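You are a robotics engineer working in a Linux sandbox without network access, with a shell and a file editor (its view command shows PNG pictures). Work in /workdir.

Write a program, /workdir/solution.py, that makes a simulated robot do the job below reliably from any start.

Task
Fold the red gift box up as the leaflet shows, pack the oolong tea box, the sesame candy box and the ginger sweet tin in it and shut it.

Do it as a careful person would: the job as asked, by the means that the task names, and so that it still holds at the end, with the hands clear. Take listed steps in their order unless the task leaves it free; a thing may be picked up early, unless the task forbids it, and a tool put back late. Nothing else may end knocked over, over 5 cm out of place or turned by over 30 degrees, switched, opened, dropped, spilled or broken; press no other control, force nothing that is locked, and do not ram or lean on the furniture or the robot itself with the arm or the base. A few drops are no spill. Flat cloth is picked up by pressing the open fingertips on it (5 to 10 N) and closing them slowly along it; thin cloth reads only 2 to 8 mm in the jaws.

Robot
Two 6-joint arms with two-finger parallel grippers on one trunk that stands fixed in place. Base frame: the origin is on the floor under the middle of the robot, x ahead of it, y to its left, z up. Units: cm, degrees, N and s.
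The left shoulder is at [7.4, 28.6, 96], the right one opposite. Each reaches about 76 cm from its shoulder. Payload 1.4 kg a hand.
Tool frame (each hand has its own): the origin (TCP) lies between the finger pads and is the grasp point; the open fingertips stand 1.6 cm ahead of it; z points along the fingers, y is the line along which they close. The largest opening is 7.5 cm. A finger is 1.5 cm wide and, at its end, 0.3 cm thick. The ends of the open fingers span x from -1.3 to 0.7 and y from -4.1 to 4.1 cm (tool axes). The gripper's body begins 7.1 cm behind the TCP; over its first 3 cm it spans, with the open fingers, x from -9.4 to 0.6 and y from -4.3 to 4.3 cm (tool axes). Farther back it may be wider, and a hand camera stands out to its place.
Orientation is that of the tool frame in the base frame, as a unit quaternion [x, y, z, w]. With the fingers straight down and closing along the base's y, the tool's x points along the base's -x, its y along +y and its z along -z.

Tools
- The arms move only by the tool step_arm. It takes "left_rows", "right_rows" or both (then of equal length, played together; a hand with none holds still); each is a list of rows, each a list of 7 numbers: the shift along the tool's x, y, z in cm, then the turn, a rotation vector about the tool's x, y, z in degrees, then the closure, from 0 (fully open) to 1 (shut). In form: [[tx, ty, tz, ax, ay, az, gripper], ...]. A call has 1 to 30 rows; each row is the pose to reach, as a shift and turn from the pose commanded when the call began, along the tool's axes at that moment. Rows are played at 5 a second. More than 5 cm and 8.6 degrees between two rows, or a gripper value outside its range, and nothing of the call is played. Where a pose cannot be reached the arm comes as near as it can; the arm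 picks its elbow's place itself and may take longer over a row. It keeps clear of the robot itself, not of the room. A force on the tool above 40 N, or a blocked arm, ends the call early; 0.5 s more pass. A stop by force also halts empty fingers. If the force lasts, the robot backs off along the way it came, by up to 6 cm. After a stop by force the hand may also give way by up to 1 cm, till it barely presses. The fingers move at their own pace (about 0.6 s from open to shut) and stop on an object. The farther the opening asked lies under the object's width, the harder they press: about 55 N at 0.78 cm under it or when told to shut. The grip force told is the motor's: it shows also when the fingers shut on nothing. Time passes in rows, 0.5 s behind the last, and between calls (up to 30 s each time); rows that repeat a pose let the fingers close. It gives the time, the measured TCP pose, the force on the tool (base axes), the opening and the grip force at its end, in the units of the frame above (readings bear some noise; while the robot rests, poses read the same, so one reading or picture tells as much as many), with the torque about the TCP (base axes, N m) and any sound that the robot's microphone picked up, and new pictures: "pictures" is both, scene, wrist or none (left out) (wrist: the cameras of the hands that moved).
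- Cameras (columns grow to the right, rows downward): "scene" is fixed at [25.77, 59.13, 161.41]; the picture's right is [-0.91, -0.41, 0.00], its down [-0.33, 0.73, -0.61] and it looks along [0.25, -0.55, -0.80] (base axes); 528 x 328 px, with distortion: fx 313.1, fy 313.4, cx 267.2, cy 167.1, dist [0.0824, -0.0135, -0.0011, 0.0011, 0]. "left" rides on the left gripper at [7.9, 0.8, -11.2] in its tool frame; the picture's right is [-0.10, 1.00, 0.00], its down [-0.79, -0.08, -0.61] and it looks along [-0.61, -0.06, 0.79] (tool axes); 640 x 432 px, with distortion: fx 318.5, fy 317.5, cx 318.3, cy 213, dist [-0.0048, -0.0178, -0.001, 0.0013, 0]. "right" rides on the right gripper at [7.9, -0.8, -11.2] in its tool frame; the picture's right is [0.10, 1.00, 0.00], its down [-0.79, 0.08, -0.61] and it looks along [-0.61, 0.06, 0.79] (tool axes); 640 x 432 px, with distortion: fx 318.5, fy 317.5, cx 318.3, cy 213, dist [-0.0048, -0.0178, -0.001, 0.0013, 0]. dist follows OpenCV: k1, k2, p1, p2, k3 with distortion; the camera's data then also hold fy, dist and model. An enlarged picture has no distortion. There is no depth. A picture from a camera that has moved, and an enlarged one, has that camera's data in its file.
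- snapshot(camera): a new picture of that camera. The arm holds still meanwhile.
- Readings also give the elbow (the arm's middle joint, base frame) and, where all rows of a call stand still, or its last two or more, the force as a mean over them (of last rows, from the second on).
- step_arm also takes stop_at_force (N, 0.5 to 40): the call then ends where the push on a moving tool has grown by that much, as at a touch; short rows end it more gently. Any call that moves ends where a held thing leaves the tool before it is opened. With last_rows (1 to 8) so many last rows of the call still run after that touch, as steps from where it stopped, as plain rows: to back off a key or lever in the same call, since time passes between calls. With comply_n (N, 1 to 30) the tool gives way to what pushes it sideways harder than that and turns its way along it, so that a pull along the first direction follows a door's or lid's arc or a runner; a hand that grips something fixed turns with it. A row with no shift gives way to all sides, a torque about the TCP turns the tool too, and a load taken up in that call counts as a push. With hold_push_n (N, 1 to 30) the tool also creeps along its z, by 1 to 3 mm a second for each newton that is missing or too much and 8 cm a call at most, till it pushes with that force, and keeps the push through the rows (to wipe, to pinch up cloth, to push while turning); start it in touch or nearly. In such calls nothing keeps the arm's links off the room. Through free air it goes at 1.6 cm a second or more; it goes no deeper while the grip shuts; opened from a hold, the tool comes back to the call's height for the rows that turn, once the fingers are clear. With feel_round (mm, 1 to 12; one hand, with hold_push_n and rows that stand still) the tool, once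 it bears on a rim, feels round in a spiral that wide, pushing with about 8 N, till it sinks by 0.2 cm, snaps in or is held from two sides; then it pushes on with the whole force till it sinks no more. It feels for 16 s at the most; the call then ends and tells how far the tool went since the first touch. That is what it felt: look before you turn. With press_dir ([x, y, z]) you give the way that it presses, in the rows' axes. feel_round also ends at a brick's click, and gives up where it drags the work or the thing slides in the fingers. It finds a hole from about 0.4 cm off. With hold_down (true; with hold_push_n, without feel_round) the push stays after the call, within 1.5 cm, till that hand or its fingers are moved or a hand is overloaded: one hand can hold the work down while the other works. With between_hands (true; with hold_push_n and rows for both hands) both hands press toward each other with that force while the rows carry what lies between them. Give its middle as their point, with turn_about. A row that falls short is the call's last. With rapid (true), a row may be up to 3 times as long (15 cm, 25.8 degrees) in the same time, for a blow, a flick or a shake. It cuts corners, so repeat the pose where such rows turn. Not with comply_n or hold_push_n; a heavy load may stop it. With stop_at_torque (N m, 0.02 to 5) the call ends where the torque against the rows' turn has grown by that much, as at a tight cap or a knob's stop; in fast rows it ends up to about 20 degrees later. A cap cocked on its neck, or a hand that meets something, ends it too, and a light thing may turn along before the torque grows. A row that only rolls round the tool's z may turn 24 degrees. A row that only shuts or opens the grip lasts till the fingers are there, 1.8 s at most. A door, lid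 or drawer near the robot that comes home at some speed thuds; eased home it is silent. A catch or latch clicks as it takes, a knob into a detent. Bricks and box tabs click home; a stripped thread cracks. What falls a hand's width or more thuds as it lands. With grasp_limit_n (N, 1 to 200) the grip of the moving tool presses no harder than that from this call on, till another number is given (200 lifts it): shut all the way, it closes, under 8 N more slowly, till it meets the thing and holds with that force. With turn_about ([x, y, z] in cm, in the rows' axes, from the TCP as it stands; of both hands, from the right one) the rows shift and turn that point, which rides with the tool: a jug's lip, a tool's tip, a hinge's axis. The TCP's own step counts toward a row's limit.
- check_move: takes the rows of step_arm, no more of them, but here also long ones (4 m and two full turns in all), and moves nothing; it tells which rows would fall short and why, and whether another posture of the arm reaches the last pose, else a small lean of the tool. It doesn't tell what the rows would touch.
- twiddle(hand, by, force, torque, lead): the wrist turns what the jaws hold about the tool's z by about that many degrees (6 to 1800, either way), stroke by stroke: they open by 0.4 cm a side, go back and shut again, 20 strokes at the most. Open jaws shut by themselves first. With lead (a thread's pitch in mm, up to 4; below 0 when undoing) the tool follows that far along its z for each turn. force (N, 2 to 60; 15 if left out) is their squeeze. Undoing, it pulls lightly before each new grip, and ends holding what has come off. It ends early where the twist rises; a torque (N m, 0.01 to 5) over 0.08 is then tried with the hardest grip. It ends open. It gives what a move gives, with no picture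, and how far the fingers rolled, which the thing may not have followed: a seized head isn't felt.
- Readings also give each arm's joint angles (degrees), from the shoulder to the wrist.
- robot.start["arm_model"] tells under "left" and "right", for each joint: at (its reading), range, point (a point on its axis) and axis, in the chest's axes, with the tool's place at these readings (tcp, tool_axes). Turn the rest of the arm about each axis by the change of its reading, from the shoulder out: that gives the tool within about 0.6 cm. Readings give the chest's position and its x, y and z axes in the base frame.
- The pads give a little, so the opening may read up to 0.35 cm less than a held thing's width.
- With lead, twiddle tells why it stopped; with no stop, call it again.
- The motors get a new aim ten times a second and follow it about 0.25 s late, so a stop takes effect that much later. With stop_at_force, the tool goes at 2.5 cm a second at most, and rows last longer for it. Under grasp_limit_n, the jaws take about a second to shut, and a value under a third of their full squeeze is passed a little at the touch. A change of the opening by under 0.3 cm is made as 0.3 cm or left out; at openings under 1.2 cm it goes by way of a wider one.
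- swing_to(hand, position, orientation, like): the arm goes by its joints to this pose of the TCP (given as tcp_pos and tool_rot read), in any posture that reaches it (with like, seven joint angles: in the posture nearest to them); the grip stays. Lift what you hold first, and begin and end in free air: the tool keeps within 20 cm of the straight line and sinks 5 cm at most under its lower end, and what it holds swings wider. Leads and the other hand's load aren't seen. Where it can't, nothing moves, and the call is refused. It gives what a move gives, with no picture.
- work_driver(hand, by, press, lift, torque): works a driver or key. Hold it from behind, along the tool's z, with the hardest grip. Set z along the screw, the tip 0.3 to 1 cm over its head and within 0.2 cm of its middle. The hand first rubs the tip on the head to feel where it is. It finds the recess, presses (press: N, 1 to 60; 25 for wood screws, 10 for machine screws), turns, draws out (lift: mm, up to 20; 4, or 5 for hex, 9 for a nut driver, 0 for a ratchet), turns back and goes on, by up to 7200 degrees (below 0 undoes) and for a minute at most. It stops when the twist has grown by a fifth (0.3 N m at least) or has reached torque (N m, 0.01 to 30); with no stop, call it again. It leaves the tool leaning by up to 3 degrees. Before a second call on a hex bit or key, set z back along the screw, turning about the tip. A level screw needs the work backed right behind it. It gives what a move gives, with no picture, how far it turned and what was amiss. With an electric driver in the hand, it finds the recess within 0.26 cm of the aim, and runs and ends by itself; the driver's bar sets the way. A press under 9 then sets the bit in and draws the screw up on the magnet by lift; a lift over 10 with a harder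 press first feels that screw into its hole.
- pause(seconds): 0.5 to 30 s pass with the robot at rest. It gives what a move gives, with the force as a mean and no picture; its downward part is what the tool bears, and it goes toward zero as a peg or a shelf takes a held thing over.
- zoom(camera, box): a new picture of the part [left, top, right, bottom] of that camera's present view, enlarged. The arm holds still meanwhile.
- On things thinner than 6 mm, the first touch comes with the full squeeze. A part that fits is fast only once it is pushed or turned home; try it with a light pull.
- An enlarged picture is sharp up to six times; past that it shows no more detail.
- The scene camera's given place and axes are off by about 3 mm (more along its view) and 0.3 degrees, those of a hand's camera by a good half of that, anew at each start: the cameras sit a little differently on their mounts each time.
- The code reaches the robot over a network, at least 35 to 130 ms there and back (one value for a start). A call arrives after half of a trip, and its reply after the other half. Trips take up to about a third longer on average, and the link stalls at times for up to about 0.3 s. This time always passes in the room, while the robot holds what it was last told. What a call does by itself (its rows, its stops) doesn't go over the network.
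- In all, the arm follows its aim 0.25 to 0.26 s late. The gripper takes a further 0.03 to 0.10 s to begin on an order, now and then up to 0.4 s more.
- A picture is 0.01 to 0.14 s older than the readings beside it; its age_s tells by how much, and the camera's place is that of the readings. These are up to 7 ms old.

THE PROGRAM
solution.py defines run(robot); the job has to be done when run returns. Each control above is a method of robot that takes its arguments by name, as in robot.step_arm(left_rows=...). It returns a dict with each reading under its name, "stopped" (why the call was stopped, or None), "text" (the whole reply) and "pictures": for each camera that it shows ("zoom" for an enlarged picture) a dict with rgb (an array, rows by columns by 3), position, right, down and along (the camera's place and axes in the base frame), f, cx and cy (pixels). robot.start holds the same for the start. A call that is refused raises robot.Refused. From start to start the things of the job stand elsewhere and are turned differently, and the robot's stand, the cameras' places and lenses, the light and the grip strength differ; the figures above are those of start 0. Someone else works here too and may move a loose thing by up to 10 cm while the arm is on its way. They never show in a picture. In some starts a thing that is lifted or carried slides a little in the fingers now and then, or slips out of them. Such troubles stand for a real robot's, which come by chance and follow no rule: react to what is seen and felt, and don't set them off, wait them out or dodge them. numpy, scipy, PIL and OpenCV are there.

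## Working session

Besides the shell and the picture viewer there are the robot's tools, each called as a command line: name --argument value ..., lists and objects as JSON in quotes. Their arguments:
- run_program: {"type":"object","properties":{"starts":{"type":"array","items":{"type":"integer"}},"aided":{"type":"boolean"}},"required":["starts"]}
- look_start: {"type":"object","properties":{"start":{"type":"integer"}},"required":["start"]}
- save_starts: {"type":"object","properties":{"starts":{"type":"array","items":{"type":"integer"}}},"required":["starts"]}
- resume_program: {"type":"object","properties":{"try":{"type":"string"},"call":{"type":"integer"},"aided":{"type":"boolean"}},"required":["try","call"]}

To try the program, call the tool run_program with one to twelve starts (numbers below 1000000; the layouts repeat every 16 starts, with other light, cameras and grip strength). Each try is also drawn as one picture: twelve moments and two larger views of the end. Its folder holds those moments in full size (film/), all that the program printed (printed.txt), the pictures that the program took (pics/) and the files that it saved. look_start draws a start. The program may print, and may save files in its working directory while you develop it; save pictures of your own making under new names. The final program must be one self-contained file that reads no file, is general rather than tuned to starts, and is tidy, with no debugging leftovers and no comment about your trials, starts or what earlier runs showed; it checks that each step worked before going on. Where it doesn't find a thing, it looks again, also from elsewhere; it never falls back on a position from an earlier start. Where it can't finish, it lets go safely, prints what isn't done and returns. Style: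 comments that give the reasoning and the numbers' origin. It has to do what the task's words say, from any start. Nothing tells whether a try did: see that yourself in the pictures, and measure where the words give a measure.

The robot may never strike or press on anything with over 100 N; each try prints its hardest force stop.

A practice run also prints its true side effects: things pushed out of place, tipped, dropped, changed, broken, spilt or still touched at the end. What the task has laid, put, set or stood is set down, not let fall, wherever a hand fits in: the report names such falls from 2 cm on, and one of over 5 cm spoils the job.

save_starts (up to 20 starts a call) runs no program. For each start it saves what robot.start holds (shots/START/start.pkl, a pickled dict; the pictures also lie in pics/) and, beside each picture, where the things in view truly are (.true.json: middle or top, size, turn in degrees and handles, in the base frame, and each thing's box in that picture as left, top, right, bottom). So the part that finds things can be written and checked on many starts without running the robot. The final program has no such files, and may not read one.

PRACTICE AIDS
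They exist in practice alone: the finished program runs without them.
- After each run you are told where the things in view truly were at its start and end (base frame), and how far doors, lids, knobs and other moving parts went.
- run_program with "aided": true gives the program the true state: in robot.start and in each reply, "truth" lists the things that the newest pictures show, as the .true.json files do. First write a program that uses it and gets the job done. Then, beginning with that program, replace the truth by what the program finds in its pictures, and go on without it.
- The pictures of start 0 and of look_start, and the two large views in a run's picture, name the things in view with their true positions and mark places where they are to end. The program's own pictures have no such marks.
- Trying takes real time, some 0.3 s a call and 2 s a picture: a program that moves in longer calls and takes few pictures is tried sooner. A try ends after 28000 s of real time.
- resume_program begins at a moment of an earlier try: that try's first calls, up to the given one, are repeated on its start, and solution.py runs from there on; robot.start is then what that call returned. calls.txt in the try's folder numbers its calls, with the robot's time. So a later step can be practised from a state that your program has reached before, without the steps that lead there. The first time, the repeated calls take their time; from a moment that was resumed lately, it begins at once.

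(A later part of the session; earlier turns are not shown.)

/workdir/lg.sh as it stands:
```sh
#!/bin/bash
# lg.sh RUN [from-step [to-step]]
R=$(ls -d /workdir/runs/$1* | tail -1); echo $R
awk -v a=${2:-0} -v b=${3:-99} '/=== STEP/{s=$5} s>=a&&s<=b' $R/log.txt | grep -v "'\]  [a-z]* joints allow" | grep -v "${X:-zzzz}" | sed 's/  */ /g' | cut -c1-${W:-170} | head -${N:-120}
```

run_program --starts '[15,0,4,3,1,6,11,12]' --aided true

```text
start 15: the program ran to its end; ended at 557 s after 407 calls; force stops 0; side effects: none; picture: runs/075_start15/film.png
truly, at the start (base frame, cm): red gift box middle [48.7, 10.7, 74.1], turned 4.0 degrees; oolong tea box middle [50.7, -26.3, 75.5], turned 30.0 degrees; red gift box inside top [48.7, 11.1, 74.3], turned 4.0 degrees; sesame candy box middle [46.9, -19.7, 75.3], turned 30.0 degrees; ginger sweet tin middle [43.0, -12.9, 75.3], turned 30.0 degrees; red gift box left wall top middle [31.3, 9.5, 74.1], turned to 0.0 degrees (shut 90.0, open 0.0); red gift box left outer wall middle [35.0, 9.7, 74.1], turned to 0.0 degrees (shut 90.0, open 0.0); red gift box left inner wall middle [27.6, 9.2, 74.1], turned to 0.0 degrees (shut 90.0, open 0.0); red gift box left back ear middle [35.2, 19.4, 74.1], turned to 0.0 degrees (shut 90.0, open 0.0); red gift box left front ear middle [36.6, 0.1, 74.1], turned to -0.0 degrees (shut 90.0, open 0.0); red gift box left lid wing middle [35.6, 29.3, 74.1], turned to 0.0 degrees (shut 90.0, open 0.0); red gift box back wall middle [48.0, 20.5, 74.1], turned to -0.0 degrees (shut 90.0, open 0.0); red gift box front wall middle [49.4, 1.0, 74.1], turned to 0.0 degrees (shut 90.0, open 0.0); red gift box lid middle [47.3, 30.1, 74.1], turned to 0.0 degrees (shut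 90.0, open 0.0); red gift box right outer wall middle [62.4, 11.7, 74.1], turned to 0.0 degrees (shut 90.0, open 0.0); red gift box right back ear middle [60.9, 21.3, 74.1], turned to 0.0 degrees (shut 90.0, open 0.0)
truly, at the end (base frame, cm): red gift box middle [44.4, 23.2, 74.1], turned -82.0 degrees; oolong tea box middle [50.7, -26.3, 75.5], turned 30.0 degrees; red gift box inside top [44.8, 23.3, 74.3], turned -82.0 degrees; sesame candy box middle [46.9, -19.7, 75.3], turned 30.0 degrees; ginger sweet tin middle [43.0, -12.9, 75.3], turned 30.0 degrees; red gift box left front ear middle [34.7, 34.3, 77.4], turned to -36.9 degrees (shut 90.0, open 0.0); red gift box left lid wing middle [50.5, 35.9, 87.2], turned to 0.0 degrees (shut 90.0, open 0.0); red gift box tuck flap middle [52.7, 24.3, 96.4], turned to 2.8 degrees (shut 90.0, open 0.0); red gift box left wall top middle [42.1, 40.5, 74.2], turned to -0.0 degrees (shut 90.0, open 0.0); red gift box left outer wall middle [42.6, 36.8, 74.2], turned to 0.0 degrees (shut 90.0, open 0.0); red gift box left inner wall middle [41.6, 44.2, 74.2], turned to -0.0 degrees (shut 90.0, open 0.0); red gift box front wall middle [38.0, 22.4, 77.5], turned to 88.7 degrees (shut 90.0, open 0.0); red gift box lid middle [52.0, 24.2, 87.1], turned to 0.2 degrees (shut 90.0, open 0.0); red gift box left back ear middle [51.5, 36.3, 77.2], turned to -43.4 degrees (shut 90.0, open 0.0); gift tray middle [46.9, -19.7, 74.7], turned 30.0 degrees; red gift box back wall middle [51.1, 24.1, 77.6], turned to 84.4 degrees (shut 90.0, open 0.0)
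truly, parts that move: red gift box left wall top turns from 90 (shut) to 0 (open) degrees: 0 at the start, 0 to 0 on the way, -0 at the end; red gift box left outer wall turns from 90 (shut) to 0 (open) degrees: 0 at the start, 0 to 1.8 on the way, 0 at the end; red gift box left inner wall turns from 90 (shut) to 0 (open) degrees: 0 at the start, 0 to 0 on the way, -0 at the end; red gift box left back ear turns from 90 (shut) to 0 (open) degrees: 0 at the start, -76.6 to 0 on the way, -43.4 at the end; red gift box left front ear turns from 90 (shut) to 0 (open) degrees: -0 at the start, -72.7 to -0 on the way, -36.9 at the end; red gift box left lid wing turns from 90 (shut) to 0 (open) degrees: 0 at the start, 0 to 0.1 on the way, 0 at the end; red gift box back wall turns from 90 (shut) to 0 (open) degrees: -0 at the start, -0 to 161.6 on the way, 84.4 at the end; red gift box front wall turns from 90 (shut) to 0 (open) degrees: 0 at the start, 0 to 159.3 on the way, 88.7 at the end
Giving up: the right back ear does not stay folded. Not done: fold the ears in on the right; lock the side wall on the right; fold the ears in on the left; lock the side wall on the left; fold the lid's tuck flap; set the box ready for packing; pack the oolong tea box; pack the sesame candy box; pack the ginger sweet tin; fold the lid's left wing; fold the lid's right wing; shut the lid.

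start 0: the program ran to its end; ended at 407 s after 349 calls; force stops 0; side effects: none; picture: runs/075_start0/film.png
truly, at the start (base frame, cm): red gift box middle [48.0, 7.3, 74.1], turned -5.0 degrees; oolong tea box middle [54.4, -26.2, 75.5], turned 125.0 degrees; red gift box inside top [48.1, 7.7, 74.3], turned -5.0 degrees; sesame candy box middle [48.2, -30.6, 75.3], turned 125.0 degrees; ginger sweet tin middle [41.9, -35.1, 75.3], turned 125.0 degrees; red gift box left inner wall middle [27.0, 9.4, 74.1], turned to 0.0 degrees (shut 90.0, open 0.0); red gift box left wall top middle [30.6, 9.0, 74.1], turned to 0.0 degrees (shut 90.0, open 0.0); red gift box left outer wall middle [34.4, 8.7, 74.1], turned to 0.0 degrees (shut 90.0, open 0.0); red gift box left front ear middle [34.3, -1.1, 74.1], turned to -0.0 degrees (shut 90.0, open 0.0); red gift box left back ear middle [36.2, 18.2, 74.1], turned to 0.0 degrees (shut 90.0, open 0.0); red gift box front wall middle [47.1, -2.4, 74.1], turned to 0.0 degrees (shut 90.0, open 0.0); red gift box left lid wing middle [38.2, 27.9, 74.1], turned to 0.0 degrees (shut 90.0, open 0.0); red gift box back wall middle [49.0, 17.1, 74.1], turned to -0.0 degrees (shut 90.0, open 0.0); gift tray middle [48.2, -30.6, 74.7], turned 125.0 degrees; red gift box lid middle [49.9, 26.7, 74.1], turned to 0.0 degrees (shut 90.0, open 0.0); red gift box right front ear middle [59.9, -3.5, 74.1], turned to -0.0 degrees (shut 90.0, open 0.0)
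truly, at the end (base frame, cm): red gift box middle [44.9, 8.2, 74.1], turned 26.0 degrees; oolong tea box middle [54.4, -26.2, 75.5], turned 125.0 degrees; red gift box inside top [44.7, 8.6, 74.3], turned 26.0 degrees; sesame candy box middle [48.2, -30.6, 75.3], turned 125.0 degrees; ginger sweet tin middle [41.9, -35.1, 75.3], turned 125.0 degrees; red gift box tuck flap middle [36.1, 26.2, 91.8], turned to 5.0 degrees (shut 90.0, open 0.0); red gift box lid middle [38.4, 21.6, 84.0], turned to 10.0 degrees (shut 90.0, open 0.0); red gift box right lid wing middle [48.9, 26.8, 84.1], turned to 0.0 degrees (shut 90.0, open 0.0); red gift box left lid wing middle [27.8, 16.4, 84.1], turned to 0.0 degrees (shut 90.0, open 0.0); gift tray middle [48.2, -30.6, 74.7], turned 125.0 degrees; red gift box back wall middle [41.0, 16.2, 76.6], turned to 44.8 degrees (shut 90.0, open 0.0); red gift box left front ear middle [37.1, -4.3, 77.4], turned to -27.0 degrees (shut 90.0, open 0.0); red gift box right back ear middle [52.6, 21.8, 76.5], turned to 0.0 degrees (shut 90.0, open 0.0); red gift box left back ear middle [29.5, 10.4, 76.5], turned to 0.0 degrees (shut 90.0, open 0.0); red gift box left inner wall middle [25.9, -1.1, 74.2], turned to -0.0 degrees (shut 90.0, open 0.0); red gift box left wall top middle [29.2, 0.5, 74.2], turned to 0.0 degrees (shut 90.0, open 0.0)
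truly, parts that move: red gift box left inner wall turns from 90 (shut) to 0 (open) degrees: 0 at the start, 0 to 0 on the way, -0 at the end; red gift box left wall top turns from 90 (shut) to 0 (open) degrees: 0 at the start, 0 to 0 on the way, 0 at the end; red gift box left outer wall turns from 90 (shut) to 0 (open) degrees: 0 at the start, -0.5 to 2 on the way, 0 at the end; red gift box left front ear turns from 90 (shut) to 0 (open) degrees: -0 at the start, -51.5 to -0 on the way, -27 at the end; red gift box left back ear turns from 90 (shut) to 0 (open) degrees: 0 at the start, 0 to 0.1 on the way, 0 at the end; red gift box front wall turns from 90 (shut) to 0 (open) degrees: 0 at the start, 0 to 152.9 on the way, 87.9 at the end; red gift box left lid wing turns from 90 (shut) to 0 (open) degrees: 0 at the start, 0 to 0 on the way, 0 at the end; red gift box back wall turns from 90 (shut) to 0 (open) degrees: -0 at the start, -0 to 88.2 on the way, 44.8 at the end
Giving up: the back wall does not stay up. Not done: raise the back wall; fold the ears in on the right; lock the side wall on the right; fold the ears in on the left; lock the side wall on the left; fold the lid's tuck flap; set the box ready for packing; pack the oolong tea box; pack the sesame candy box; pack the ginger sweet tin; fold the lid's left wing; fold the lid's right wing; shut the lid.

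start 4: the program ran to its end; ended at 710 s after 602 calls; force stops 1, the hardest at 40 N; side effects: none; picture: runs/075_start4/film.png
truly, at the start (base frame, cm): red gift box middle [36.2, 15.2, 74.1], turned -87.0 degrees; oolong tea box middle [56.4, -20.7, 75.5], turned 97.0 degrees; red gift box inside top [36.6, 15.2, 74.3], turned -87.0 degrees; sesame candy box middle [48.9, -21.7, 75.3], turned 97.0 degrees; ginger sweet tin middle [41.2, -22.7, 75.3], turned 97.0 degrees; red gift box front wall middle [26.4, 14.6, 74.1], turned to 0.0 degrees (shut 90.0, open 0.0); red gift box right front ear middle [27.2, 1.8, 74.1], turned to -0.0 degrees (shut 90.0, open 0.0); red gift box right outer wall middle [36.9, 1.4, 74.1], turned to 0.0 degrees (shut 90.0, open 0.0); red gift box left front ear middle [25.8, 27.5, 74.1], turned to -0.0 degrees (shut 90.0, open 0.0); red gift box back wall middle [46.0, 15.7, 74.1], turned to -0.0 degrees (shut 90.0, open 0.0); red gift box left outer wall middle [35.5, 28.9, 74.1], turned to 0.0 degrees (shut 90.0, open 0.0); red gift box right wall top middle [37.1, -2.3, 74.1], turned to 0.0 degrees (shut 90.0, open 0.0); red gift box right back ear middle [46.5, 2.8, 74.1], turned to 0.0 degrees (shut 90.0, open 0.0); red gift box left wall top middle [35.3, 32.6, 74.1], turned to 0.0 degrees (shut 90.0, open 0.0); red gift box right inner wall middle [37.3, -6.0, 74.1], turned to 0.0 degrees (shut 90.0, open 0.0); red gift box left back ear middle [45.2, 28.5, 74.1], turned to 0.0 degrees (shut 90.0, open 0.0)
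truly, at the end (base frame, cm): red gift box middle [43.9, 21.9, 74.1], turned -86.0 degrees; oolong tea box middle [56.4, -20.7, 75.5], turned 97.0 degrees; red gift box inside top [44.3, 22.0, 74.3], turned -86.0 degrees; sesame candy box middle [48.9, -21.7, 75.3], turned 97.0 degrees; ginger sweet tin middle [41.2, -22.7, 75.3], turned 97.0 degrees; red gift box left front ear middle [34.9, 33.8, 77.3], turned to -29.7 degrees (shut 90.0, open 0.0); red gift box left lid wing middle [49.1, 34.1, 87.3], turned to 0.0 degrees (shut 90.0, open 0.0); red gift box tuck flap middle [49.3, 22.4, 96.4], turned to 3.6 degrees (shut 90.0, open 0.0); red gift box left wall top middle [42.5, 39.4, 74.2], turned to -0.0 degrees (shut 90.0, open 0.0); red gift box left outer wall middle [42.8, 35.6, 74.2], turned to 0.5 degrees (shut 90.0, open 0.0); red gift box left inner wall middle [42.2, 43.0, 74.2], turned to -0.0 degrees (shut 90.0, open 0.0); red gift box front wall middle [37.3, 21.4, 77.5], turned to 87.1 degrees (shut 90.0, open 0.0); red gift box lid middle [50.0, 22.4, 87.2], turned to 4.8 degrees (shut 90.0, open 0.0); gift tray middle [48.9, -21.7, 74.7], turned 97.0 degrees; red gift box back wall middle [50.3, 22.4, 77.6], turned to 88.6 degrees (shut 90.0, open 0.0); red gift box right front ear middle [41.0, 11.4, 77.6], turned to 85.0 degrees (shut 90.0, open 0.0)
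truly, parts that move: red gift box front wall turns from 90 (shut) to 0 (open) degrees: 0 at the start, 0 to 154.6 on the way, 87.1 at the end; red gift box right front ear turns from 90 (shut) to 0 (open) degrees: -0 at the start, -56.8 to 152.4 on the way, 85 at the end; red gift box right outer wall turns from 90 (shut) to 0 (open) degrees: 0 at the start, 0 to 64.6 on the way, 28.9 at the end; red gift box left front ear turns from 90 (shut) to 0 (open) degrees: -0 at the start, -56.8 to 0.1 on the way, -29.7 at the end; red gift box back wall turns from 90 (shut) to 0 (open) degrees: -0 at the start, -0 to 156.1 on the way, 88.6 at the end; red gift box left outer wall turns from 90 (shut) to 0 (open) degrees: 0 at the start, 0 to 2 on the way, 0.5 at the end; red gift box right wall top turns from 90 (shut) to 0 (open) degrees: 0 at the start, -1 to 14.8 on the way, 1.4 at the end; red gift box right back ear turns from 90 (shut) to 0 (open) degrees: 0 at the start, -58.8 to 155.8 on the way, 93.3 at the end
Giving up: the tabs of the right wall do not click in. Not done: lock the side wall on the right; fold the ears in on the left; lock the side wall on the left; fold the lid's tuck flap; set the box ready for packing; pack the oolong tea box; pack the sesame candy box; pack the ginger sweet tin; fold the lid's left wing; fold the lid's right wing; shut the lid.

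start 3: the program ran to its end; ended at 482 s after 411 calls; force stops 0; side effects: none; picture: runs/075_start3/film.png
truly, at the start (base frame, cm): red gift box middle [49.9, 13.1, 74.1], turned 10.0 degrees; oolong tea box middle [56.5, -9.6, 75.5], turned 102.0 degrees; red gift box inside top [49.8, 13.5, 74.3], turned 10.0 degrees; sesame candy box middle [49.0, -11.1, 75.3], turned 102.0 degrees; ginger sweet tin middle [41.4, -12.7, 75.3], turned 102.0 degrees; red gift box left inner wall middle [29.1, 9.3, 74.1], turned to 0.0 degrees (shut 90.0, open 0.0); red gift box left wall top middle [32.7, 10.0, 74.1], turned to 0.0 degrees (shut 90.0, open 0.0); red gift box left back ear middle [35.5, 20.3, 74.1], turned to 0.0 degrees (shut 90.0, open 0.0); red gift box left outer wall middle [36.4, 10.7, 74.1], turned to 0.0 degrees (shut 90.0, open 0.0); red gift box left lid wing middle [34.8, 30.2, 74.1], turned to 0.0 degrees (shut 90.0, open 0.0); red gift box left front ear middle [38.9, 1.3, 74.1], turned to -0.0 degrees (shut 90.0, open 0.0); red gift box back wall middle [48.1, 22.8, 74.1], turned to -0.0 degrees (shut 90.0, open 0.0); red gift box lid middle [46.4, 32.2, 74.1], turned to 0.0 degrees (shut 90.0, open 0.0); red gift box front wall middle [51.6, 3.5, 74.1], turned to 0.0 degrees (shut 90.0, open 0.0); red gift box tuck flap middle [44.8, 41.4, 74.1], turned to -0.0 degrees (shut 90.0, open 0.0); gift tray middle [49.0, -11.1, 74.7], turned 102.0 degrees
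truly, at the end (base frame, cm): red gift box middle [43.9, 14.8, 74.1], turned 30.0 degrees; oolong tea box middle [56.5, -9.6, 75.5], turned 102.0 degrees; red gift box inside top [43.7, 15.2, 74.3], turned 30.0 degrees; sesame candy box middle [49.0, -11.1, 75.3], turned 102.0 degrees; ginger sweet tin middle [41.4, -12.7, 75.3], turned 102.0 degrees; red gift box left lid wing middle [26.4, 21.8, 84.2], turned to 0.0 degrees (shut 90.0, open 0.0); red gift box lid middle [36.6, 27.6, 84.1], turned to 10.0 degrees (shut 90.0, open 0.0); red gift box tuck flap middle [34.1, 32.0, 91.9], turned to 4.2 degrees (shut 90.0, open 0.0); red gift box left back ear middle [28.4, 16.0, 76.5], turned to 0.1 degrees (shut 90.0, open 0.0); red gift box back wall middle [39.6, 22.5, 76.6], turned to 45.3 degrees (shut 90.0, open 0.0); red gift box right lid wing middle [46.8, 33.5, 84.2], turned to 0.0 degrees (shut 90.0, open 0.0); red gift box left outer wall middle [32.0, 8.0, 74.2], turned to 0.0 degrees (shut 90.0, open 0.0); red gift box left wall top middle [28.7, 6.2, 74.2], turned to 0.0 degrees (shut 90.0, open 0.0); red gift box left inner wall middle [25.5, 4.4, 74.2], turned to -0.0 degrees (shut 90.0, open 0.0); red gift box right back ear middle [50.8, 28.8, 76.5], turned to 0.0 degrees (shut 90.0, open 0.0); red gift box left front ear middle [36.7, 1.7, 77.2], turned to -17.1 degrees (shut 90.0, open 0.0)
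truly, parts that move: red gift box left inner wall turns from 90 (shut) to 0 (open) degrees: 0 at the start, 0 to 0 on the way, -0 at the end; red gift box left wall top turns from 90 (shut) to 0 (open) degrees: 0 at the start, 0 to 0 on the way, 0 at the end; red gift box left back ear turns from 90 (shut) to 0 (open) degrees: 0 at the start, 0 to 0.1 on the way, 0.1 at the end; red gift box left outer wall turns from 90 (shut) to 0 (open) degrees: 0 at the start, -0.4 to 2 on the way, 0 at the end; red gift box left lid wing turns from 90 (shut) to 0 (open) degrees: 0 at the start, 0 to 0 on the way, 0 at the end; red gift box left front ear turns from 90 (shut) to 0 (open) degrees: -0 at the start, -35.3 to 0.1 on the way, -17.1 at the end; red gift box back wall turns from 90 (shut) to 0 (open) degrees: -0 at the start, -0 to 89.1 on the way, 45.3 at the end; red gift box lid turns from 90 (shut) to 0 (open) degrees: 0 at the start, 0 to 26.8 on the way, 10 at the end
Giving up: the back wall does not stay up. Not done: raise the back wall; fold the ears in on the right; lock the side wall on the right; fold the ears in on the left; lock the side wall on the left; fold the lid's tuck flap; set the box ready for packing; pack the oolong tea box; pack the sesame candy box; pack the ginger sweet tin; fold the lid's left wing; fold the lid's right wing; shut the lid.

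start 1: the program ran to its end; ended at 696 s after 560 calls; force stops 1, the hardest at 40 N; side effects: none; picture: runs/075_start1/film.png
truly, at the start (base frame, cm): red gift box middle [33.3, 17.7, 74.1], turned -101.0 degrees; oolong tea box middle [49.1, -23.4, 75.5], turned 18.0 degrees; red gift box inside top [33.6, 17.6, 74.3], turned -101.0 degrees; sesame candy box middle [46.8, -16.1, 75.3], turned 18.0 degrees; ginger sweet tin middle [44.4, -8.7, 75.3], turned 18.0 degrees; red gift box front wall middle [23.7, 19.6, 74.1], turned to 0.0 degrees (shut 90.0, open 0.0); red gift box right outer wall middle [30.6, 4.2, 74.1], turned to 0.0 degrees (shut 90.0, open 0.0); red gift box right front ear middle [21.3, 6.9, 74.1], turned to -0.0 degrees (shut 90.0, open 0.0); red gift box back wall middle [42.9, 15.8, 74.1], turned to -0.0 degrees (shut 90.0, open 0.0); red gift box right wall top middle [29.9, 0.5, 74.1], turned to 0.0 degrees (shut 90.0, open 0.0); red gift box right back ear middle [40.3, 3.2, 74.1], turned to 0.0 degrees (shut 90.0, open 0.0); red gift box left outer wall middle [35.9, 31.2, 74.1], turned to 0.0 degrees (shut 90.0, open 0.0); red gift box left front ear middle [26.3, 32.2, 74.1], turned to -0.0 degrees (shut 90.0, open 0.0); red gift box right inner wall middle [29.2, -3.1, 74.1], turned to 0.0 degrees (shut 90.0, open 0.0); red gift box left back ear middle [45.2, 28.4, 74.1], turned to 0.0 degrees (shut 90.0, open 0.0); red gift box left wall top middle [36.6, 34.8, 74.1], turned to 0.0 degrees (shut 90.0, open 0.0)
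truly, at the end (base frame, cm): red gift box middle [43.7, 25.7, 74.1], turned -86.0 degrees; oolong tea box middle [49.2, -23.6, 75.5], turned 17.0 degrees; red gift box inside top [44.1, 25.8, 74.3], turned -86.0 degrees; sesame candy box middle [46.9, -16.3, 75.3], turned 17.0 degrees; ginger sweet tin middle [44.7, -8.9, 75.3], turned 17.0 degrees; red gift box left lid wing middle [49.4, 38.0, 87.3], turned to 0.0 degrees (shut 90.0, open 0.0); red gift box left front ear middle [35.3, 37.8, 77.4], turned to -20.0 degrees (shut 90.0, open 0.0); red gift box tuck flap middle [50.2, 26.2, 96.5], turned to 1.6 degrees (shut 90.0, open 0.0); red gift box lid middle [50.3, 26.2, 87.2], turned to 1.4 degrees (shut 90.0, open 0.0); red gift box front wall middle [37.3, 25.2, 77.5], turned to 89.7 degrees (shut 90.0, open 0.0); red gift box left outer wall middle [42.6, 39.4, 74.2], turned to 0.4 degrees (shut 90.0, open 0.0); red gift box left wall top middle [42.3, 43.2, 74.2], turned to 0.0 degrees (shut 90.0, open 0.0); red gift box left inner wall middle [42.0, 46.8, 74.2], turned to -0.0 degrees (shut 90.0, open 0.0); red gift box back wall middle [50.2, 26.2, 77.6], turned to 88.4 degrees (shut 90.0, open 0.0); gift tray middle [47.0, -16.3, 74.7], turned 17.0 degrees; red gift box right front ear middle [40.9, 15.6, 77.4], turned to 91.5 degrees (shut 90.0, open 0.0)
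truly, parts that move: red gift box front wall turns from 90 (shut) to 0 (open) degrees: 0 at the start, 0 to 149.9 on the way, 89.7 at the end; red gift box right outer wall turns from 90 (shut) to 0 (open) degrees: 0 at the start, 0 to 16.2 on the way, 0.3 at the end; red gift box right front ear turns from 90 (shut) to 0 (open) degrees: -0 at the start, -40.1 to 152.8 on the way, 91.5 at the end; red gift box back wall turns from 90 (shut) to 0 (open) degrees: -0 at the start, -0 to 159 on the way, 88.4 at the end; red gift box right wall top turns from 90 (shut) to 0 (open) degrees: 0 at the start, -0.9 to 15 on the way, -0.9 at the end; red gift box right back ear turns from 90 (shut) to 0 (open) degrees: 0 at the start, -68.2 to 152.8 on the way, 91.4 at the end; red gift box left outer wall turns from 90 (shut) to 0 (open) degrees: 0 at the start, 0 to 1 on the way, 0.4 at the end; red gift box left front ear turns from 90 (shut) to 0 (open) degrees: -0 at the start, -40.1 to -0 on the way, -20 at the end
Giving up: the tabs of the right wall do not click in. Not done: lock the side wall on the right; fold the ears in on the left; lock the side wall on the left; fold the lid's tuck flap; set the box ready for packing; pack the oolong tea box; pack the sesame candy box; pack the ginger sweet tin; fold the lid's left wing; fold the lid's right wing; shut the lid.

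start 6: the program ran to its end; ended at 644 s after 515 calls; force stops 0; side effects: none; picture: runs/075_start6/film.png
truly, at the start (base frame, cm): red gift box middle [37.0, 29.0, 74.1], turned -52.0 degrees; oolong tea box middle [58.6, -10.9, 75.5], turned 132.0 degrees; red gift box inside top [37.3, 29.2, 74.3], turned -52.0 degrees; sesame candy box middle [52.9, -16.0, 75.3], turned 132.0 degrees; ginger sweet tin middle [47.1, -21.2, 75.3], turned 132.0 degrees; red gift box right front ear middle [37.4, 12.9, 74.1], turned to -0.0 degrees (shut 90.0, open 0.0); red gift box front wall middle [29.3, 22.9, 74.1], turned to 0.0 degrees (shut 90.0, open 0.0); red gift box right outer wall middle [45.5, 18.2, 74.1], turned to 0.0 degrees (shut 90.0, open 0.0); red gift box right wall top middle [47.8, 15.3, 74.1], turned to 0.0 degrees (shut 90.0, open 0.0); red gift box left front ear middle [21.4, 33.1, 74.1], turned to -0.0 degrees (shut 90.0, open 0.0); red gift box right inner wall middle [50.1, 12.4, 74.1], turned to 0.0 degrees (shut 90.0, open 0.0); red gift box right back ear middle [52.5, 24.9, 74.1], turned to 0.0 degrees (shut 90.0, open 0.0); red gift box left outer wall middle [28.4, 39.8, 74.1], turned to 0.0 degrees (shut 90.0, open 0.0); red gift box back wall middle [44.7, 35.1, 74.1], turned to -0.0 degrees (shut 90.0, open 0.0); red gift box left wall top middle [26.1, 42.7, 74.1], turned to 0.0 degrees (shut 90.0, open 0.0); red gift box left back ear middle [36.6, 45.1, 74.1], turned to 0.0 degrees (shut 90.0, open 0.0)
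truly, at the end (base frame, cm): red gift box middle [44.2, 23.5, 74.1], turned -86.0 degrees; oolong tea box middle [58.6, -10.9, 75.5], turned 132.0 degrees; sesame candy box middle [52.9, -16.0, 75.3], turned 132.0 degrees; ginger sweet tin middle [47.1, -21.2, 75.3], turned 132.0 degrees; red gift box left lid wing middle [48.2, 35.5, 87.1], turned to 0.1 degrees (shut 90.0, open 0.0); red gift box left front ear middle [35.1, 35.2, 77.3], turned to -38.5 degrees (shut 90.0, open 0.0); red gift box tuck flap middle [46.5, 23.7, 96.0], turned to 3.8 degrees (shut 90.0, open 0.0); red gift box lid middle [48.9, 23.8, 87.0], turned to 12.0 degrees (shut 90.0, open 0.0); red gift box front wall middle [37.7, 23.1, 77.5], turned to 87.0 degrees (shut 90.0, open 0.0); red gift box left outer wall middle [43.4, 37.2, 74.2], turned to 0.1 degrees (shut 90.0, open 0.0); red gift box left wall top middle [43.2, 41.0, 74.2], turned to -0.0 degrees (shut 90.0, open 0.0); red gift box left inner wall middle [42.9, 44.6, 74.2], turned to -0.0 degrees (shut 90.0, open 0.0); red gift box left back ear middle [50.6, 36.7, 77.4], turned to -17.1 degrees (shut 90.0, open 0.0); red gift box back wall middle [50.5, 23.9, 77.6], turned to 91.9 degrees (shut 90.0, open 0.0); red gift box right front ear middle [41.2, 13.4, 77.6], turned to 92.4 degrees (shut 90.0, open 0.0); red gift box right lid wing middle [49.6, 12.1, 87.1], turned to 1.5 degrees (shut 90.0, open 0.0)
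truly, parts that move: red gift box right front ear turns from 90 (shut) to 0 (open) degrees: -0 at the start, -68.4 to 154.4 on the way, 92.4 at the end; red gift box front wall turns from 90 (shut) to 0 (open) degrees: 0 at the start, 0 to 158 on the way, 87 at the end; red gift box right outer wall turns from 90 (shut) to 0 (open) degrees: 0 at the start, 0 to 14.2 on the way, 0.1 at the end; red gift box right wall top turns from 90 (shut) to 0 (open) degrees: 0 at the start, -0.3 to 14.9 on the way, -0.3 at the end; red gift box left front ear turns from 90 (shut) to 0 (open) degrees: -0 at the start, -68.4 to 0.1 on the way, -38.5 at the end; red gift box right inner wall turns from 90 (shut) to 0 (open) degrees: 0 at the start, 0 to 101.9 on the way, 54.1 at the end; red gift box right back ear turns from 90 (shut) to 0 (open) degrees: 0 at the start, -35.2 to 154.7 on the way, 92.6 at the end; red gift box left outer wall turns from 90 (shut) to 0 (open) degrees: 0 at the start, 0 to 0.7 on the way, 0.1 at the end
Giving up: the tabs of the right wall do not click in. Not done: lock the side wall on the right; fold the ears in on the left; lock the side wall on the left; fold the lid's tuck flap; set the box ready for packing; pack the oolong tea box; pack the sesame candy box; pack the ginger sweet tin; fold the lid's left wing; fold the lid's right wing; shut the lid.

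start 11: the program ran to its end; ended at 833 s after 631 calls; force stops 3, the hardest at 58 N; side effects: none; picture: runs/075_start11/film.png
truly, at the start (base frame, cm): red gift box middle [44.5, 5.3, 74.1], turned -53.0 degrees; oolong tea box middle [63.7, -29.4, 75.5], turned 87.0 degrees; red gift box inside top [44.8, 5.5, 74.3], turned -53.0 degrees; sesame candy box middle [56.1, -29.0, 75.3], turned 87.0 degrees; ginger sweet tin middle [48.3, -28.6, 75.3], turned 87.0 degrees; red gift box left front ear middle [29.0, 9.9, 74.1], turned to -0.0 degrees (shut 90.0, open 0.0); red gift box front wall middle [36.6, -0.5, 74.1], turned to 0.0 degrees (shut 90.0, open 0.0); red gift box left outer wall middle [36.3, 16.3, 74.1], turned to 0.0 degrees (shut 90.0, open 0.0); red gift box left wall top middle [34.1, 19.3, 74.1], turned to 0.0 degrees (shut 90.0, open 0.0); red gift box left inner wall middle [31.9, 22.3, 74.1], turned to 0.0 degrees (shut 90.0, open 0.0); gift tray middle [56.1, -29.0, 74.7], turned 87.0 degrees; red gift box right front ear middle [44.4, -10.8, 74.1], turned to -0.0 degrees (shut 90.0, open 0.0); red gift box left back ear middle [44.6, 21.4, 74.1], turned to 0.0 degrees (shut 90.0, open 0.0); red gift box back wall middle [52.4, 11.1, 74.1], turned to -0.0 degrees (shut 90.0, open 0.0); red gift box right outer wall middle [52.7, -5.8, 74.1], turned to 0.0 degrees (shut 90.0, open 0.0); red gift box right inner wall middle [57.1, -11.7, 74.1], turned to 0.0 degrees (shut 90.0, open 0.0)
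truly, at the end (base frame, cm): red gift box middle [46.5, 22.3, 74.1], turned -90.0 degrees; oolong tea box middle [63.7, -29.4, 75.5], turned 87.0 degrees; red gift box inside top [46.9, 22.3, 74.3], turned -90.0 degrees; sesame candy box middle [56.1, -29.0, 75.3], turned 87.0 degrees; ginger sweet tin middle [48.3, -28.6, 75.3], turned 87.0 degrees; red gift box left front ear middle [38.6, 34.9, 77.3], turned to -25.8 degrees (shut 90.0, open 0.0); red gift box left lid wing middle [53.3, 34.0, 87.3], turned to 0.0 degrees (shut 90.0, open 0.0); red gift box front wall middle [39.7, 22.3, 77.5], turned to 83.8 degrees (shut 90.0, open 0.0); red gift box left wall top middle [46.6, 39.8, 74.2], turned to 1.1 degrees (shut 90.0, open 0.0); red gift box left outer wall middle [46.6, 36.0, 74.2], turned to 0.2 degrees (shut 90.0, open 0.0); red gift box tuck flap middle [53.2, 22.3, 96.5], turned to 3.9 degrees (shut 90.0, open 0.0); red gift box left inner wall middle [46.6, 43.5, 74.3], turned to 1.1 degrees (shut 90.0, open 0.0); red gift box lid middle [53.2, 22.3, 87.2], turned to 0.5 degrees (shut 90.0, open 0.0); red gift box left back ear middle [55.0, 34.4, 77.4], turned to -42.2 degrees (shut 90.0, open 0.0); gift tray middle [56.1, -29.0, 74.7], turned 87.0 degrees; red gift box back wall middle [53.0, 22.3, 77.6], turned to 88.2 degrees (shut 90.0, open 0.0)
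truly, parts that move: red gift box left front ear turns from 90 (shut) to 0 (open) degrees: -0 at the start, -69 to -0 on the way, -25.8 at the end; red gift box front wall turns from 90 (shut) to 0 (open) degrees: 0 at the start, -0.1 to 158.2 on the way, 83.8 at the end; red gift box left outer wall turns from 90 (shut) to 0 (open) degrees: 0 at the start, 0 to 7.7 on the way, 0.2 at the end; red gift box left wall top turns from 90 (shut) to 0 (open) degrees: 0 at the start, 0 to 1.6 on the way, 1.1 at the end; red gift box left inner wall turns from 90 (shut) to 0 (open) degrees: 0 at the start, 0 to 1.1 on the way, 1.1 at the end; red gift box right front ear turns from 90 (shut) to 0 (open) degrees: -0 at the start, -75.6 to 154.2 on the way, 88.7 at the end; red gift box left back ear turns from 90 (shut) to 0 (open) degrees: 0 at the start, -74.7 to 0 on the way, -42.2 at the end; red gift box back wall turns from 90 (shut) to 0 (open) degrees: -0 at the start, -0 to 161 on the way, 88.2 at the end
Giving up: the tabs of the right wall do not click in. Not done: lock the side wall on the right; fold the ears in on the left; lock the side wall on the left; fold the lid's tuck flap; set the box ready for packing; pack the oolong tea box; pack the sesame candy box; pack the ginger sweet tin; fold the lid's left wing; fold the lid's right wing; shut the lid.

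start 12: the program ran to its end; ended at 688 s after 532 calls; force stops 0; side effects: none; picture: runs/075_start12/film.png
truly, at the start (base frame, cm): red gift box middle [44.1, 18.2, 74.1], turned -86.0 degrees; oolong tea box middle [64.2, -31.3, 75.5], turned 14.0 degrees; red gift box inside top [44.5, 18.2, 74.3], turned -86.0 degrees; sesame candy box middle [62.3, -24.0, 75.3], turned 14.0 degrees; ginger sweet tin middle [60.5, -16.4, 75.3], turned 14.0 degrees; red gift box front wall middle [34.4, 17.6, 74.1], turned to 0.0 degrees (shut 90.0, open 0.0); red gift box right front ear middle [35.3, 4.7, 74.1], turned to -0.0 degrees (shut 90.0, open 0.0); red gift box right outer wall middle [45.0, 4.4, 74.1], turned to 0.0 degrees (shut 90.0, open 0.0); red gift box left front ear middle [33.7, 30.4, 74.1], turned to -0.0 degrees (shut 90.0, open 0.0); red gift box right wall top middle [45.2, 0.7, 74.1], turned to 0.0 degrees (shut 90.0, open 0.0); red gift box right inner wall middle [45.4, -3.0, 74.1], turned to 0.0 degrees (shut 90.0, open 0.0); red gift box left outer wall middle [43.3, 31.9, 74.1], turned to 0.0 degrees (shut 90.0, open 0.0); red gift box back wall middle [53.9, 18.8, 74.1], turned to -0.0 degrees (shut 90.0, open 0.0); red gift box right back ear middle [54.6, 5.9, 74.1], turned to 0.0 degrees (shut 90.0, open 0.0); red gift box left wall top middle [43.1, 35.6, 74.1], turned to 0.0 degrees (shut 90.0, open 0.0); red gift box left inner wall middle [42.8, 39.3, 74.1], turned to 0.0 degrees (shut 90.0, open 0.0)
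truly, at the end (base frame, cm): red gift box middle [43.7, 22.8, 74.1], turned -86.0 degrees; oolong tea box middle [64.2, -31.3, 75.5], turned 14.0 degrees; sesame candy box middle [62.3, -24.0, 75.3], turned 14.0 degrees; ginger sweet tin middle [60.5, -16.4, 75.3], turned 14.0 degrees; red gift box left lid wing middle [47.8, 34.9, 87.1], turned to 0.0 degrees (shut 90.0, open 0.0); red gift box left front ear middle [34.5, 34.5, 77.3], turned to -35.6 degrees (shut 90.0, open 0.0); red gift box tuck flap middle [46.5, 23.0, 96.1], turned to 4.0 degrees (shut 90.0, open 0.0); red gift box lid middle [48.6, 23.1, 87.1], turned to 10.9 degrees (shut 90.0, open 0.0); red gift box left wall top middle [42.5, 40.3, 74.2], turned to 0.0 degrees (shut 90.0, open 0.0); red gift box left outer wall middle [42.8, 36.5, 74.2], turned to 0.4 degrees (shut 90.0, open 0.0); red gift box front wall middle [37.0, 22.4, 77.5], turned to 85.1 degrees (shut 90.0, open 0.0); red gift box left inner wall middle [42.3, 43.9, 74.2], turned to 0.0 degrees (shut 90.0, open 0.0); red gift box left back ear middle [50.1, 36.0, 77.4], turned to -19.6 degrees (shut 90.0, open 0.0); red gift box back wall middle [50.0, 23.2, 77.6], turned to 91.3 degrees (shut 90.0, open 0.0); red gift box right front ear middle [40.6, 12.6, 77.7], turned to 91.1 degrees (shut 90.0, open 0.0); red gift box right lid wing middle [49.3, 11.4, 87.1], turned to 1.4 degrees (shut 90.0, open 0.0)
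truly, parts that move: red gift box front wall turns from 90 (shut) to 0 (open) degrees: 0 at the start, -0.1 to 158 on the way, 85.1 at the end; red gift box right front ear turns from 90 (shut) to 0 (open) degrees: -0 at the start, -68.4 to 152.9 on the way, 91.1 at the end; red gift box right outer wall turns from 90 (shut) to 0 (open) degrees: 0 at the start, -0.1 to 30.6 on the way, 9.8 at the end; red gift box left front ear turns from 90 (shut) to 0 (open) degrees: -0 at the start, -68.4 to -0 on the way, -35.6 at the end; red gift box right wall top turns from 90 (shut) to 0 (open) degrees: 0 at the start, -1.3 to 14.8 on the way, -0.8 at the end; red gift box right inner wall turns from 90 (shut) to 0 (open) degrees: 0 at the start, 0 to 84.4 on the way, 50.1 at the end; red gift box left outer wall turns from 90 (shut) to 0 (open) degrees: 0 at the start, 0 to 2 on the way, 0.4 at the end; red gift box back wall turns from 90 (shut) to 0 (open) degrees: -0 at the start, -0 to 150.4 on the way, 91.3 at the end
Giving up: the tabs of the right wall do not click in. Not done: lock the side wall on the right; fold the ears in on the left; lock the side wall on the left; fold the lid's tuck flap; set the box ready for packing; pack the oolong tea box; pack the sesame candy box; pack the ginger sweet tin; fold the lid's left wing; fold the lid's right wing; shut the lid.
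```

```bash
cd /workdir; for s in 15 0 4 3 1 6 11 12; do echo s$s $(grep -E "=== " runs/075_start$s/log.txt | awk '{print $2"/"$NF}'); done; for s in 1 12; do X='learn\|^ *[0-9]* *[0-9.]* *$' W=190 N=75 ./lg.sh 075_start$s 4 4; done
```

```text
s15 0.0/0 24.4/36 185.8/362 343.1/720 556.5/1225
s0 0.0/0 34.0/51 184.1/327 406.5/747
s4 0.0/0 129.1/231 262.5/478 425.9/769 553.0/1085 709.8/1537
s3 0.0/0 70.3/114 250.7/474 481.9/907
s1 0.0/0 96.3/167 205.6/369 380.1/710 515.9/1061 696.3/1579
s6 0.0/0 57.2/102 175.4/314 346.9/659 482.8/983 643.5/1387
s11 0.0/0 67.2/111 209.6/381 368.5/698 530.5/1098 832.5/1984
s12 0.0/0 66.2/119 210.8/396 381.1/743 514.4/1065 687.6/1519
/workdir/runs/075_start15
/workdir/runs/075_start12
 353 514.4 === STEP 4 end_wall right real 1065
 358 519.3 see lift_side:1538 [ 43.6 22.1 -87. ] hits [0, 113]
 379 551.1 see lift_side:1550 [ 43.5 22.5 -87. ] Router=0 Rwalltop=-1 Rinner=21 hits [0, 121]
 383 552.4 see lift_side:1538 [ 43.5 22.5 -87. ] hits [0, 115]
 404 585.3 see lift_side:1550 [ 43.6 22.6 -87. ] Router=4 Rwalltop=1 Rinner=24 hits [0, 114]
 408 588.3 see stand_back_wall:1562 [ 43.6 22.6 -87. ] hits [0, 93]
 417 596.2 see stand_back_wall:1567 [ 43.6 22.6 -87. ] back=92 lid=12 hits [0, 89]
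 418 600.9 go roll_side:1601 r tip [24.6 -2.2 5.1] goal [24. -1.8 5.2] F [-1.2 1.1 1.7] w 4.00
 419 600.9 [ 43.6 22.6 -87. ] 0
 422 600.9 see roll_side:1601 [ 43.6 22.6 -87. ] hits [0, 99]
 423 602.4 go roll_side:1602 r tip [22.9 -2.1 4.2] goal [22.7 -2.4 3.9] F [ 1.3 -2.6 1.5] w 4.00
 424 603.5 go roll_side:1602 r tip [20.8 -2.6 3.2] goal [20.7 -2.4 3.4] F [ 1.5 -1.1 1. ] w 4.00
 425 603.5 [ 43.6 22.6 -87. ] 0
 426 604.4 go roll_side:1602 r tip [20.4 -2.6 3.5] goal [20.3 -2.4 4.1] F [ 0.4 2.1 -1.5] w 4.00
 427 605.4 go roll_side:1605 r tip [19.5 -2.4 5.1] goal [19.6 -2.4 5.3] F [-0.8 2.4 -1.8] w 4.00
 428 605.4 Router=10 Rinner=27 [ 43.6 22.6 -87. ] 0
 429 606.6 go roll_side:1605 r tip [18.7 -2.4 6.2] goal [18.6 -2.5 6.3] F [-0.9 1.7 -3.5] w 4.00
 430 607.6 go roll_side:1605 r tip [17.9 -2.4 6.6] goal [17.5 -2.5 7. ] F [ 1. 0.7 -1.2] w 4.00
 431 607.6 Router=14 Rwalltop=6 Rinner=37 [ 43.6 22.6 -87. ] 0
 432 608.9 go roll_side:1605 r tip [16.8 -2.4 7.2] goal [16.2 -2.5 7.4] F [ 1.5 0.3 -1.9] w 4.00
 433 610.0 go roll_side:1605 r tip [15.3 -2.4 7.4] goal [14.9 -2.5 7.4] F [ 2.9 -1.6 0.3] w 4.00
 434 610.0 Router=16 Rwalltop=14 Rinner=61 [ 43.6 22.6 -87. ] 0
 435 611.1 go roll_side:1605 r tip [13. -2.5 8.6] goal [13.1 -2.5 8.1] F [ 4.4 -3.3 1.2] w 4.00
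 436 612.1 go roll_side:1605 r tip [12.4 -2.5 8.4] goal [11.6 -2.4 8.6] F [ 6.2 -3. 0.5] w 4.03
 437 612.1 Router=31 Rwalltop=13 Rinner=77 [ 43.6 22.6 -87. ] 0
 438 613.2 go roll_side:1605 r tip [12. -2.4 8. ] goal [10. -2.3 8.9] F [ 9.2 -2.9 0.9] w 4.06
 439 614.5 go roll_side:1605 r tip [11.6 -2.1 7.6] goal [ 8.3 -2.1 8.9] F [10.6 -1.3 -0.1] w 4.08
 440 614.5 Router=29 Rwalltop=13 Rinner=84 [ 43.7 22.8 -86. ] 0
 441 616.6 go roll_side:1607 r tip [ 5. -2.6 11.4] goal [10.3 -1.9 8.6] F [-1.2 1.2 -0.7] w 0.00
 442 616.6 Router=10 Rwalltop=13 Rinner=84 [ 43.7 22.9 -86. ] 0
 443 618.3 go roll_side:1608 r tip [ 8.6 -1.4 9.9] goal [13.8 -1. 7.2] F [-1.8 0.7 -0.3] w 7.49
 444 618.3 Router=10 Rinner=50 [ 43.7 22.9 -86. ] 0
 445 619.5 go roll_side:1609 r tip [ 8.5 -1. 10.8] goal [13.4 -0.6 6.7] F [-1.9 2.4 0. ] w 7.49
 446 620.7 go roll_side:1609 r tip [11.5 -1.3 7.5] goal [12.6 -0.7 6.9] F [ 1.5 -0.6 0.4] w 7.49
 447 620.7 Router=10 Rinner=50 [ 43.7 22.9 -86. ] 0
 448 621.9 go roll_side:1609 r tip [10.9 -0.9 7.6] goal [11.3 -0.8 7. ] F [ 3.8 -3.2 1.2] w 7.49
 449 622.9 go roll_side:1609 r tip [ 9.9 -1.2 6.9] goal [10. -1. 6.9] F [ 5.1 -4.6 0.5] w 7.49
 450 622.9 Router=10 Rinner=50 [ 43.7 22.9 -86. ] 0
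 453 622.9 see roll_side:1610 [ 43.7 22.9 -86. ] Router=10 Rwalltop=-1 Rinner=50 hits [0, 151]
 457 625.5 see end_wall:1691 [ 43.7 22.9 -86. ] Router=35~ Rwalltop=22~ Rinner=50 hits [0, 139]
 458 629.6 go roll_side:1601 r tip [14.8 -2.5 13. ] goal [13.5 -2.4 14. ] F [-0.4 0.5 1.4] w 4.00
 459 629.6 Router=10 Rwalltop=-1 [ 43.7 22.9 -86. ] 0
 462 629.6 see roll_side:1601 [ 43.7 22.9 -86. ] Router=10 Rwalltop=-1 hits [0, 175]
 463 631.1 go roll_side:1602 r tip [14.4 -2.4 11.7] goal [14.4 -2.5 11.4] F [-0.3 0.2 -0.6] w 4.00
 464 632.1 go roll_side:1602 r tip [14.2 -2.5 10.2] goal [14.3 -2.5 10.1] F [-1.8 3.5 -0.8] w 4.00
 465 632.1 [ 43.7 22.8 -86. ] 0
 466 633.0 go roll_side:1602 r tip [13.8 -2.7 9.4] goal [13.5 -2.5 9.8] F [ 1.3 -1. 0.4] w 4.00
 467 633.9 go roll_side:1605 r tip [12.8 -2.5 10.2] goal [12.9 -2.5 9.8] F [ 2.6 -2. 0.1] w 4.00
 468 633.9 [ 43.7 22.8 -86. ] 0
 469 634.8 go roll_side:1605 r tip [12.3 -2.4 9.8] goal [12.3 -2.5 9.8] F [ 0.8 -1.1 -1.6] w 4.00
 470 635.6 go roll_side:1605 r tip [11.7 -2.4 9.7] goal [11.7 -2.5 9.7] F [-1.5 1.5 -0.3] w 4.00
 471 635.6 [ 43.7 22.8 -86. ] 0
 472 636.7 go roll_side:1605 r tip [11.2 -2.4 9.5] goal [11.2 -2.4 9.5] F [-2.6 2.9 0. ] w 4.00
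 473 637.5 go roll_side:1605 r tip [10.6 -2.4 9.2] goal [10.6 -2.4 9.3] F [ 3.1 -3.3 0.1] w 4.00
 474 637.5 [ 43.7 22.8 -86. ] 0
 475 638.9 go roll_side:1605 r tip [ 8.3 -2.2 8.8] goal [ 8.3 -2.1 8.9] F [-1.1 2.1 0. ] w 4.00
 476 640.7 go roll_side:1607 r tip [10.1 -2.1 8. ] goal [10.3 -1.9 8.6] F [-2.1 1.7 -0.2] w 0.00
 477 640.7 [ 43.7 22.8 -86. ] 0
 478 642.5 go roll_side:1608 r tip [13.7 -1.1 6.7] goal [13.8 -1. 7.2] F [ 0.8 -1.6 0.2] w 7.49
 479 642.5 [ 43.7 22.8 -86. ] 0
 480 643.7 go roll_side:1609 r tip [13. -0.5 7. ] goal [13.4 -0.6 6.7] F [-0.4 0.6 0.4] w 7.49
 481 644.5 go roll_side:1609 r tip [12.9 -0.9 6.4] goal [12.6 -0.7 6.9] F [ 1.5 -0.9 0.7] w 7.49
 482 644.5 [ 43.7 22.8 -86. ] 0
 483 645.6 go roll_side:1609 r tip [11.2 -0.9 7. ] goal [11.3 -0.8 7. ] F [ 3.5 -2.6 0.8] w 7.49
 484 646.6 go roll_side:1609 r tip [10. -1.1 6.9] goal [10. -1. 6.9] F [ 6.1 -3.6 -0.1] w 7.49
 485 646.6 [ 43.7 22.8 -86. ] 0
 488 646.6 see roll_side:1610 [ 43.7 22.8 -86. ] Router=10 Rwalltop=-1 Rinner=50 hits [0, 151]
 492 649.1 see end_wall:1691 [ 43.7 22.8 -86. ] Router=35~ Rwalltop=22~ Rinner=50 hits [0, 144]
 493 653.2 go roll_side:1601 r tip [14.7 -2.5 12.9] goal [13.4 -2.4 14. ] F [-0.3 0. 1.1] w 3.98
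 494 653.2 Router=10 Rwalltop=-1 [ 43.7 22.8 -86. ] 0
 497 653.2 see roll_side:1601 [ 43.7 22.8 -86. ] Router=10 Rwalltop=-1 hits [0, 177]
 498 654.6 go roll_side:1602 r tip [14.3 -2.6 11.6] goal [14.4 -2.5 11.4] F [-0.4 0. -0.3] w 3.98
 499 655.4 go roll_side:1602 r tip [14.3 -2.5 10.1] goal [14.3 -2.5 10.1] F [ 2.1 -1.4 1.2] w 3.98
 500 655.4 [ 43.7 22.8 -86. ] 0
 501 656.3 go roll_side:1602 r tip [13.8 -2.6 9.5] goal [13.5 -2.5 9.8] F [ 1.4 -2.1 -0.6] w 3.98
```

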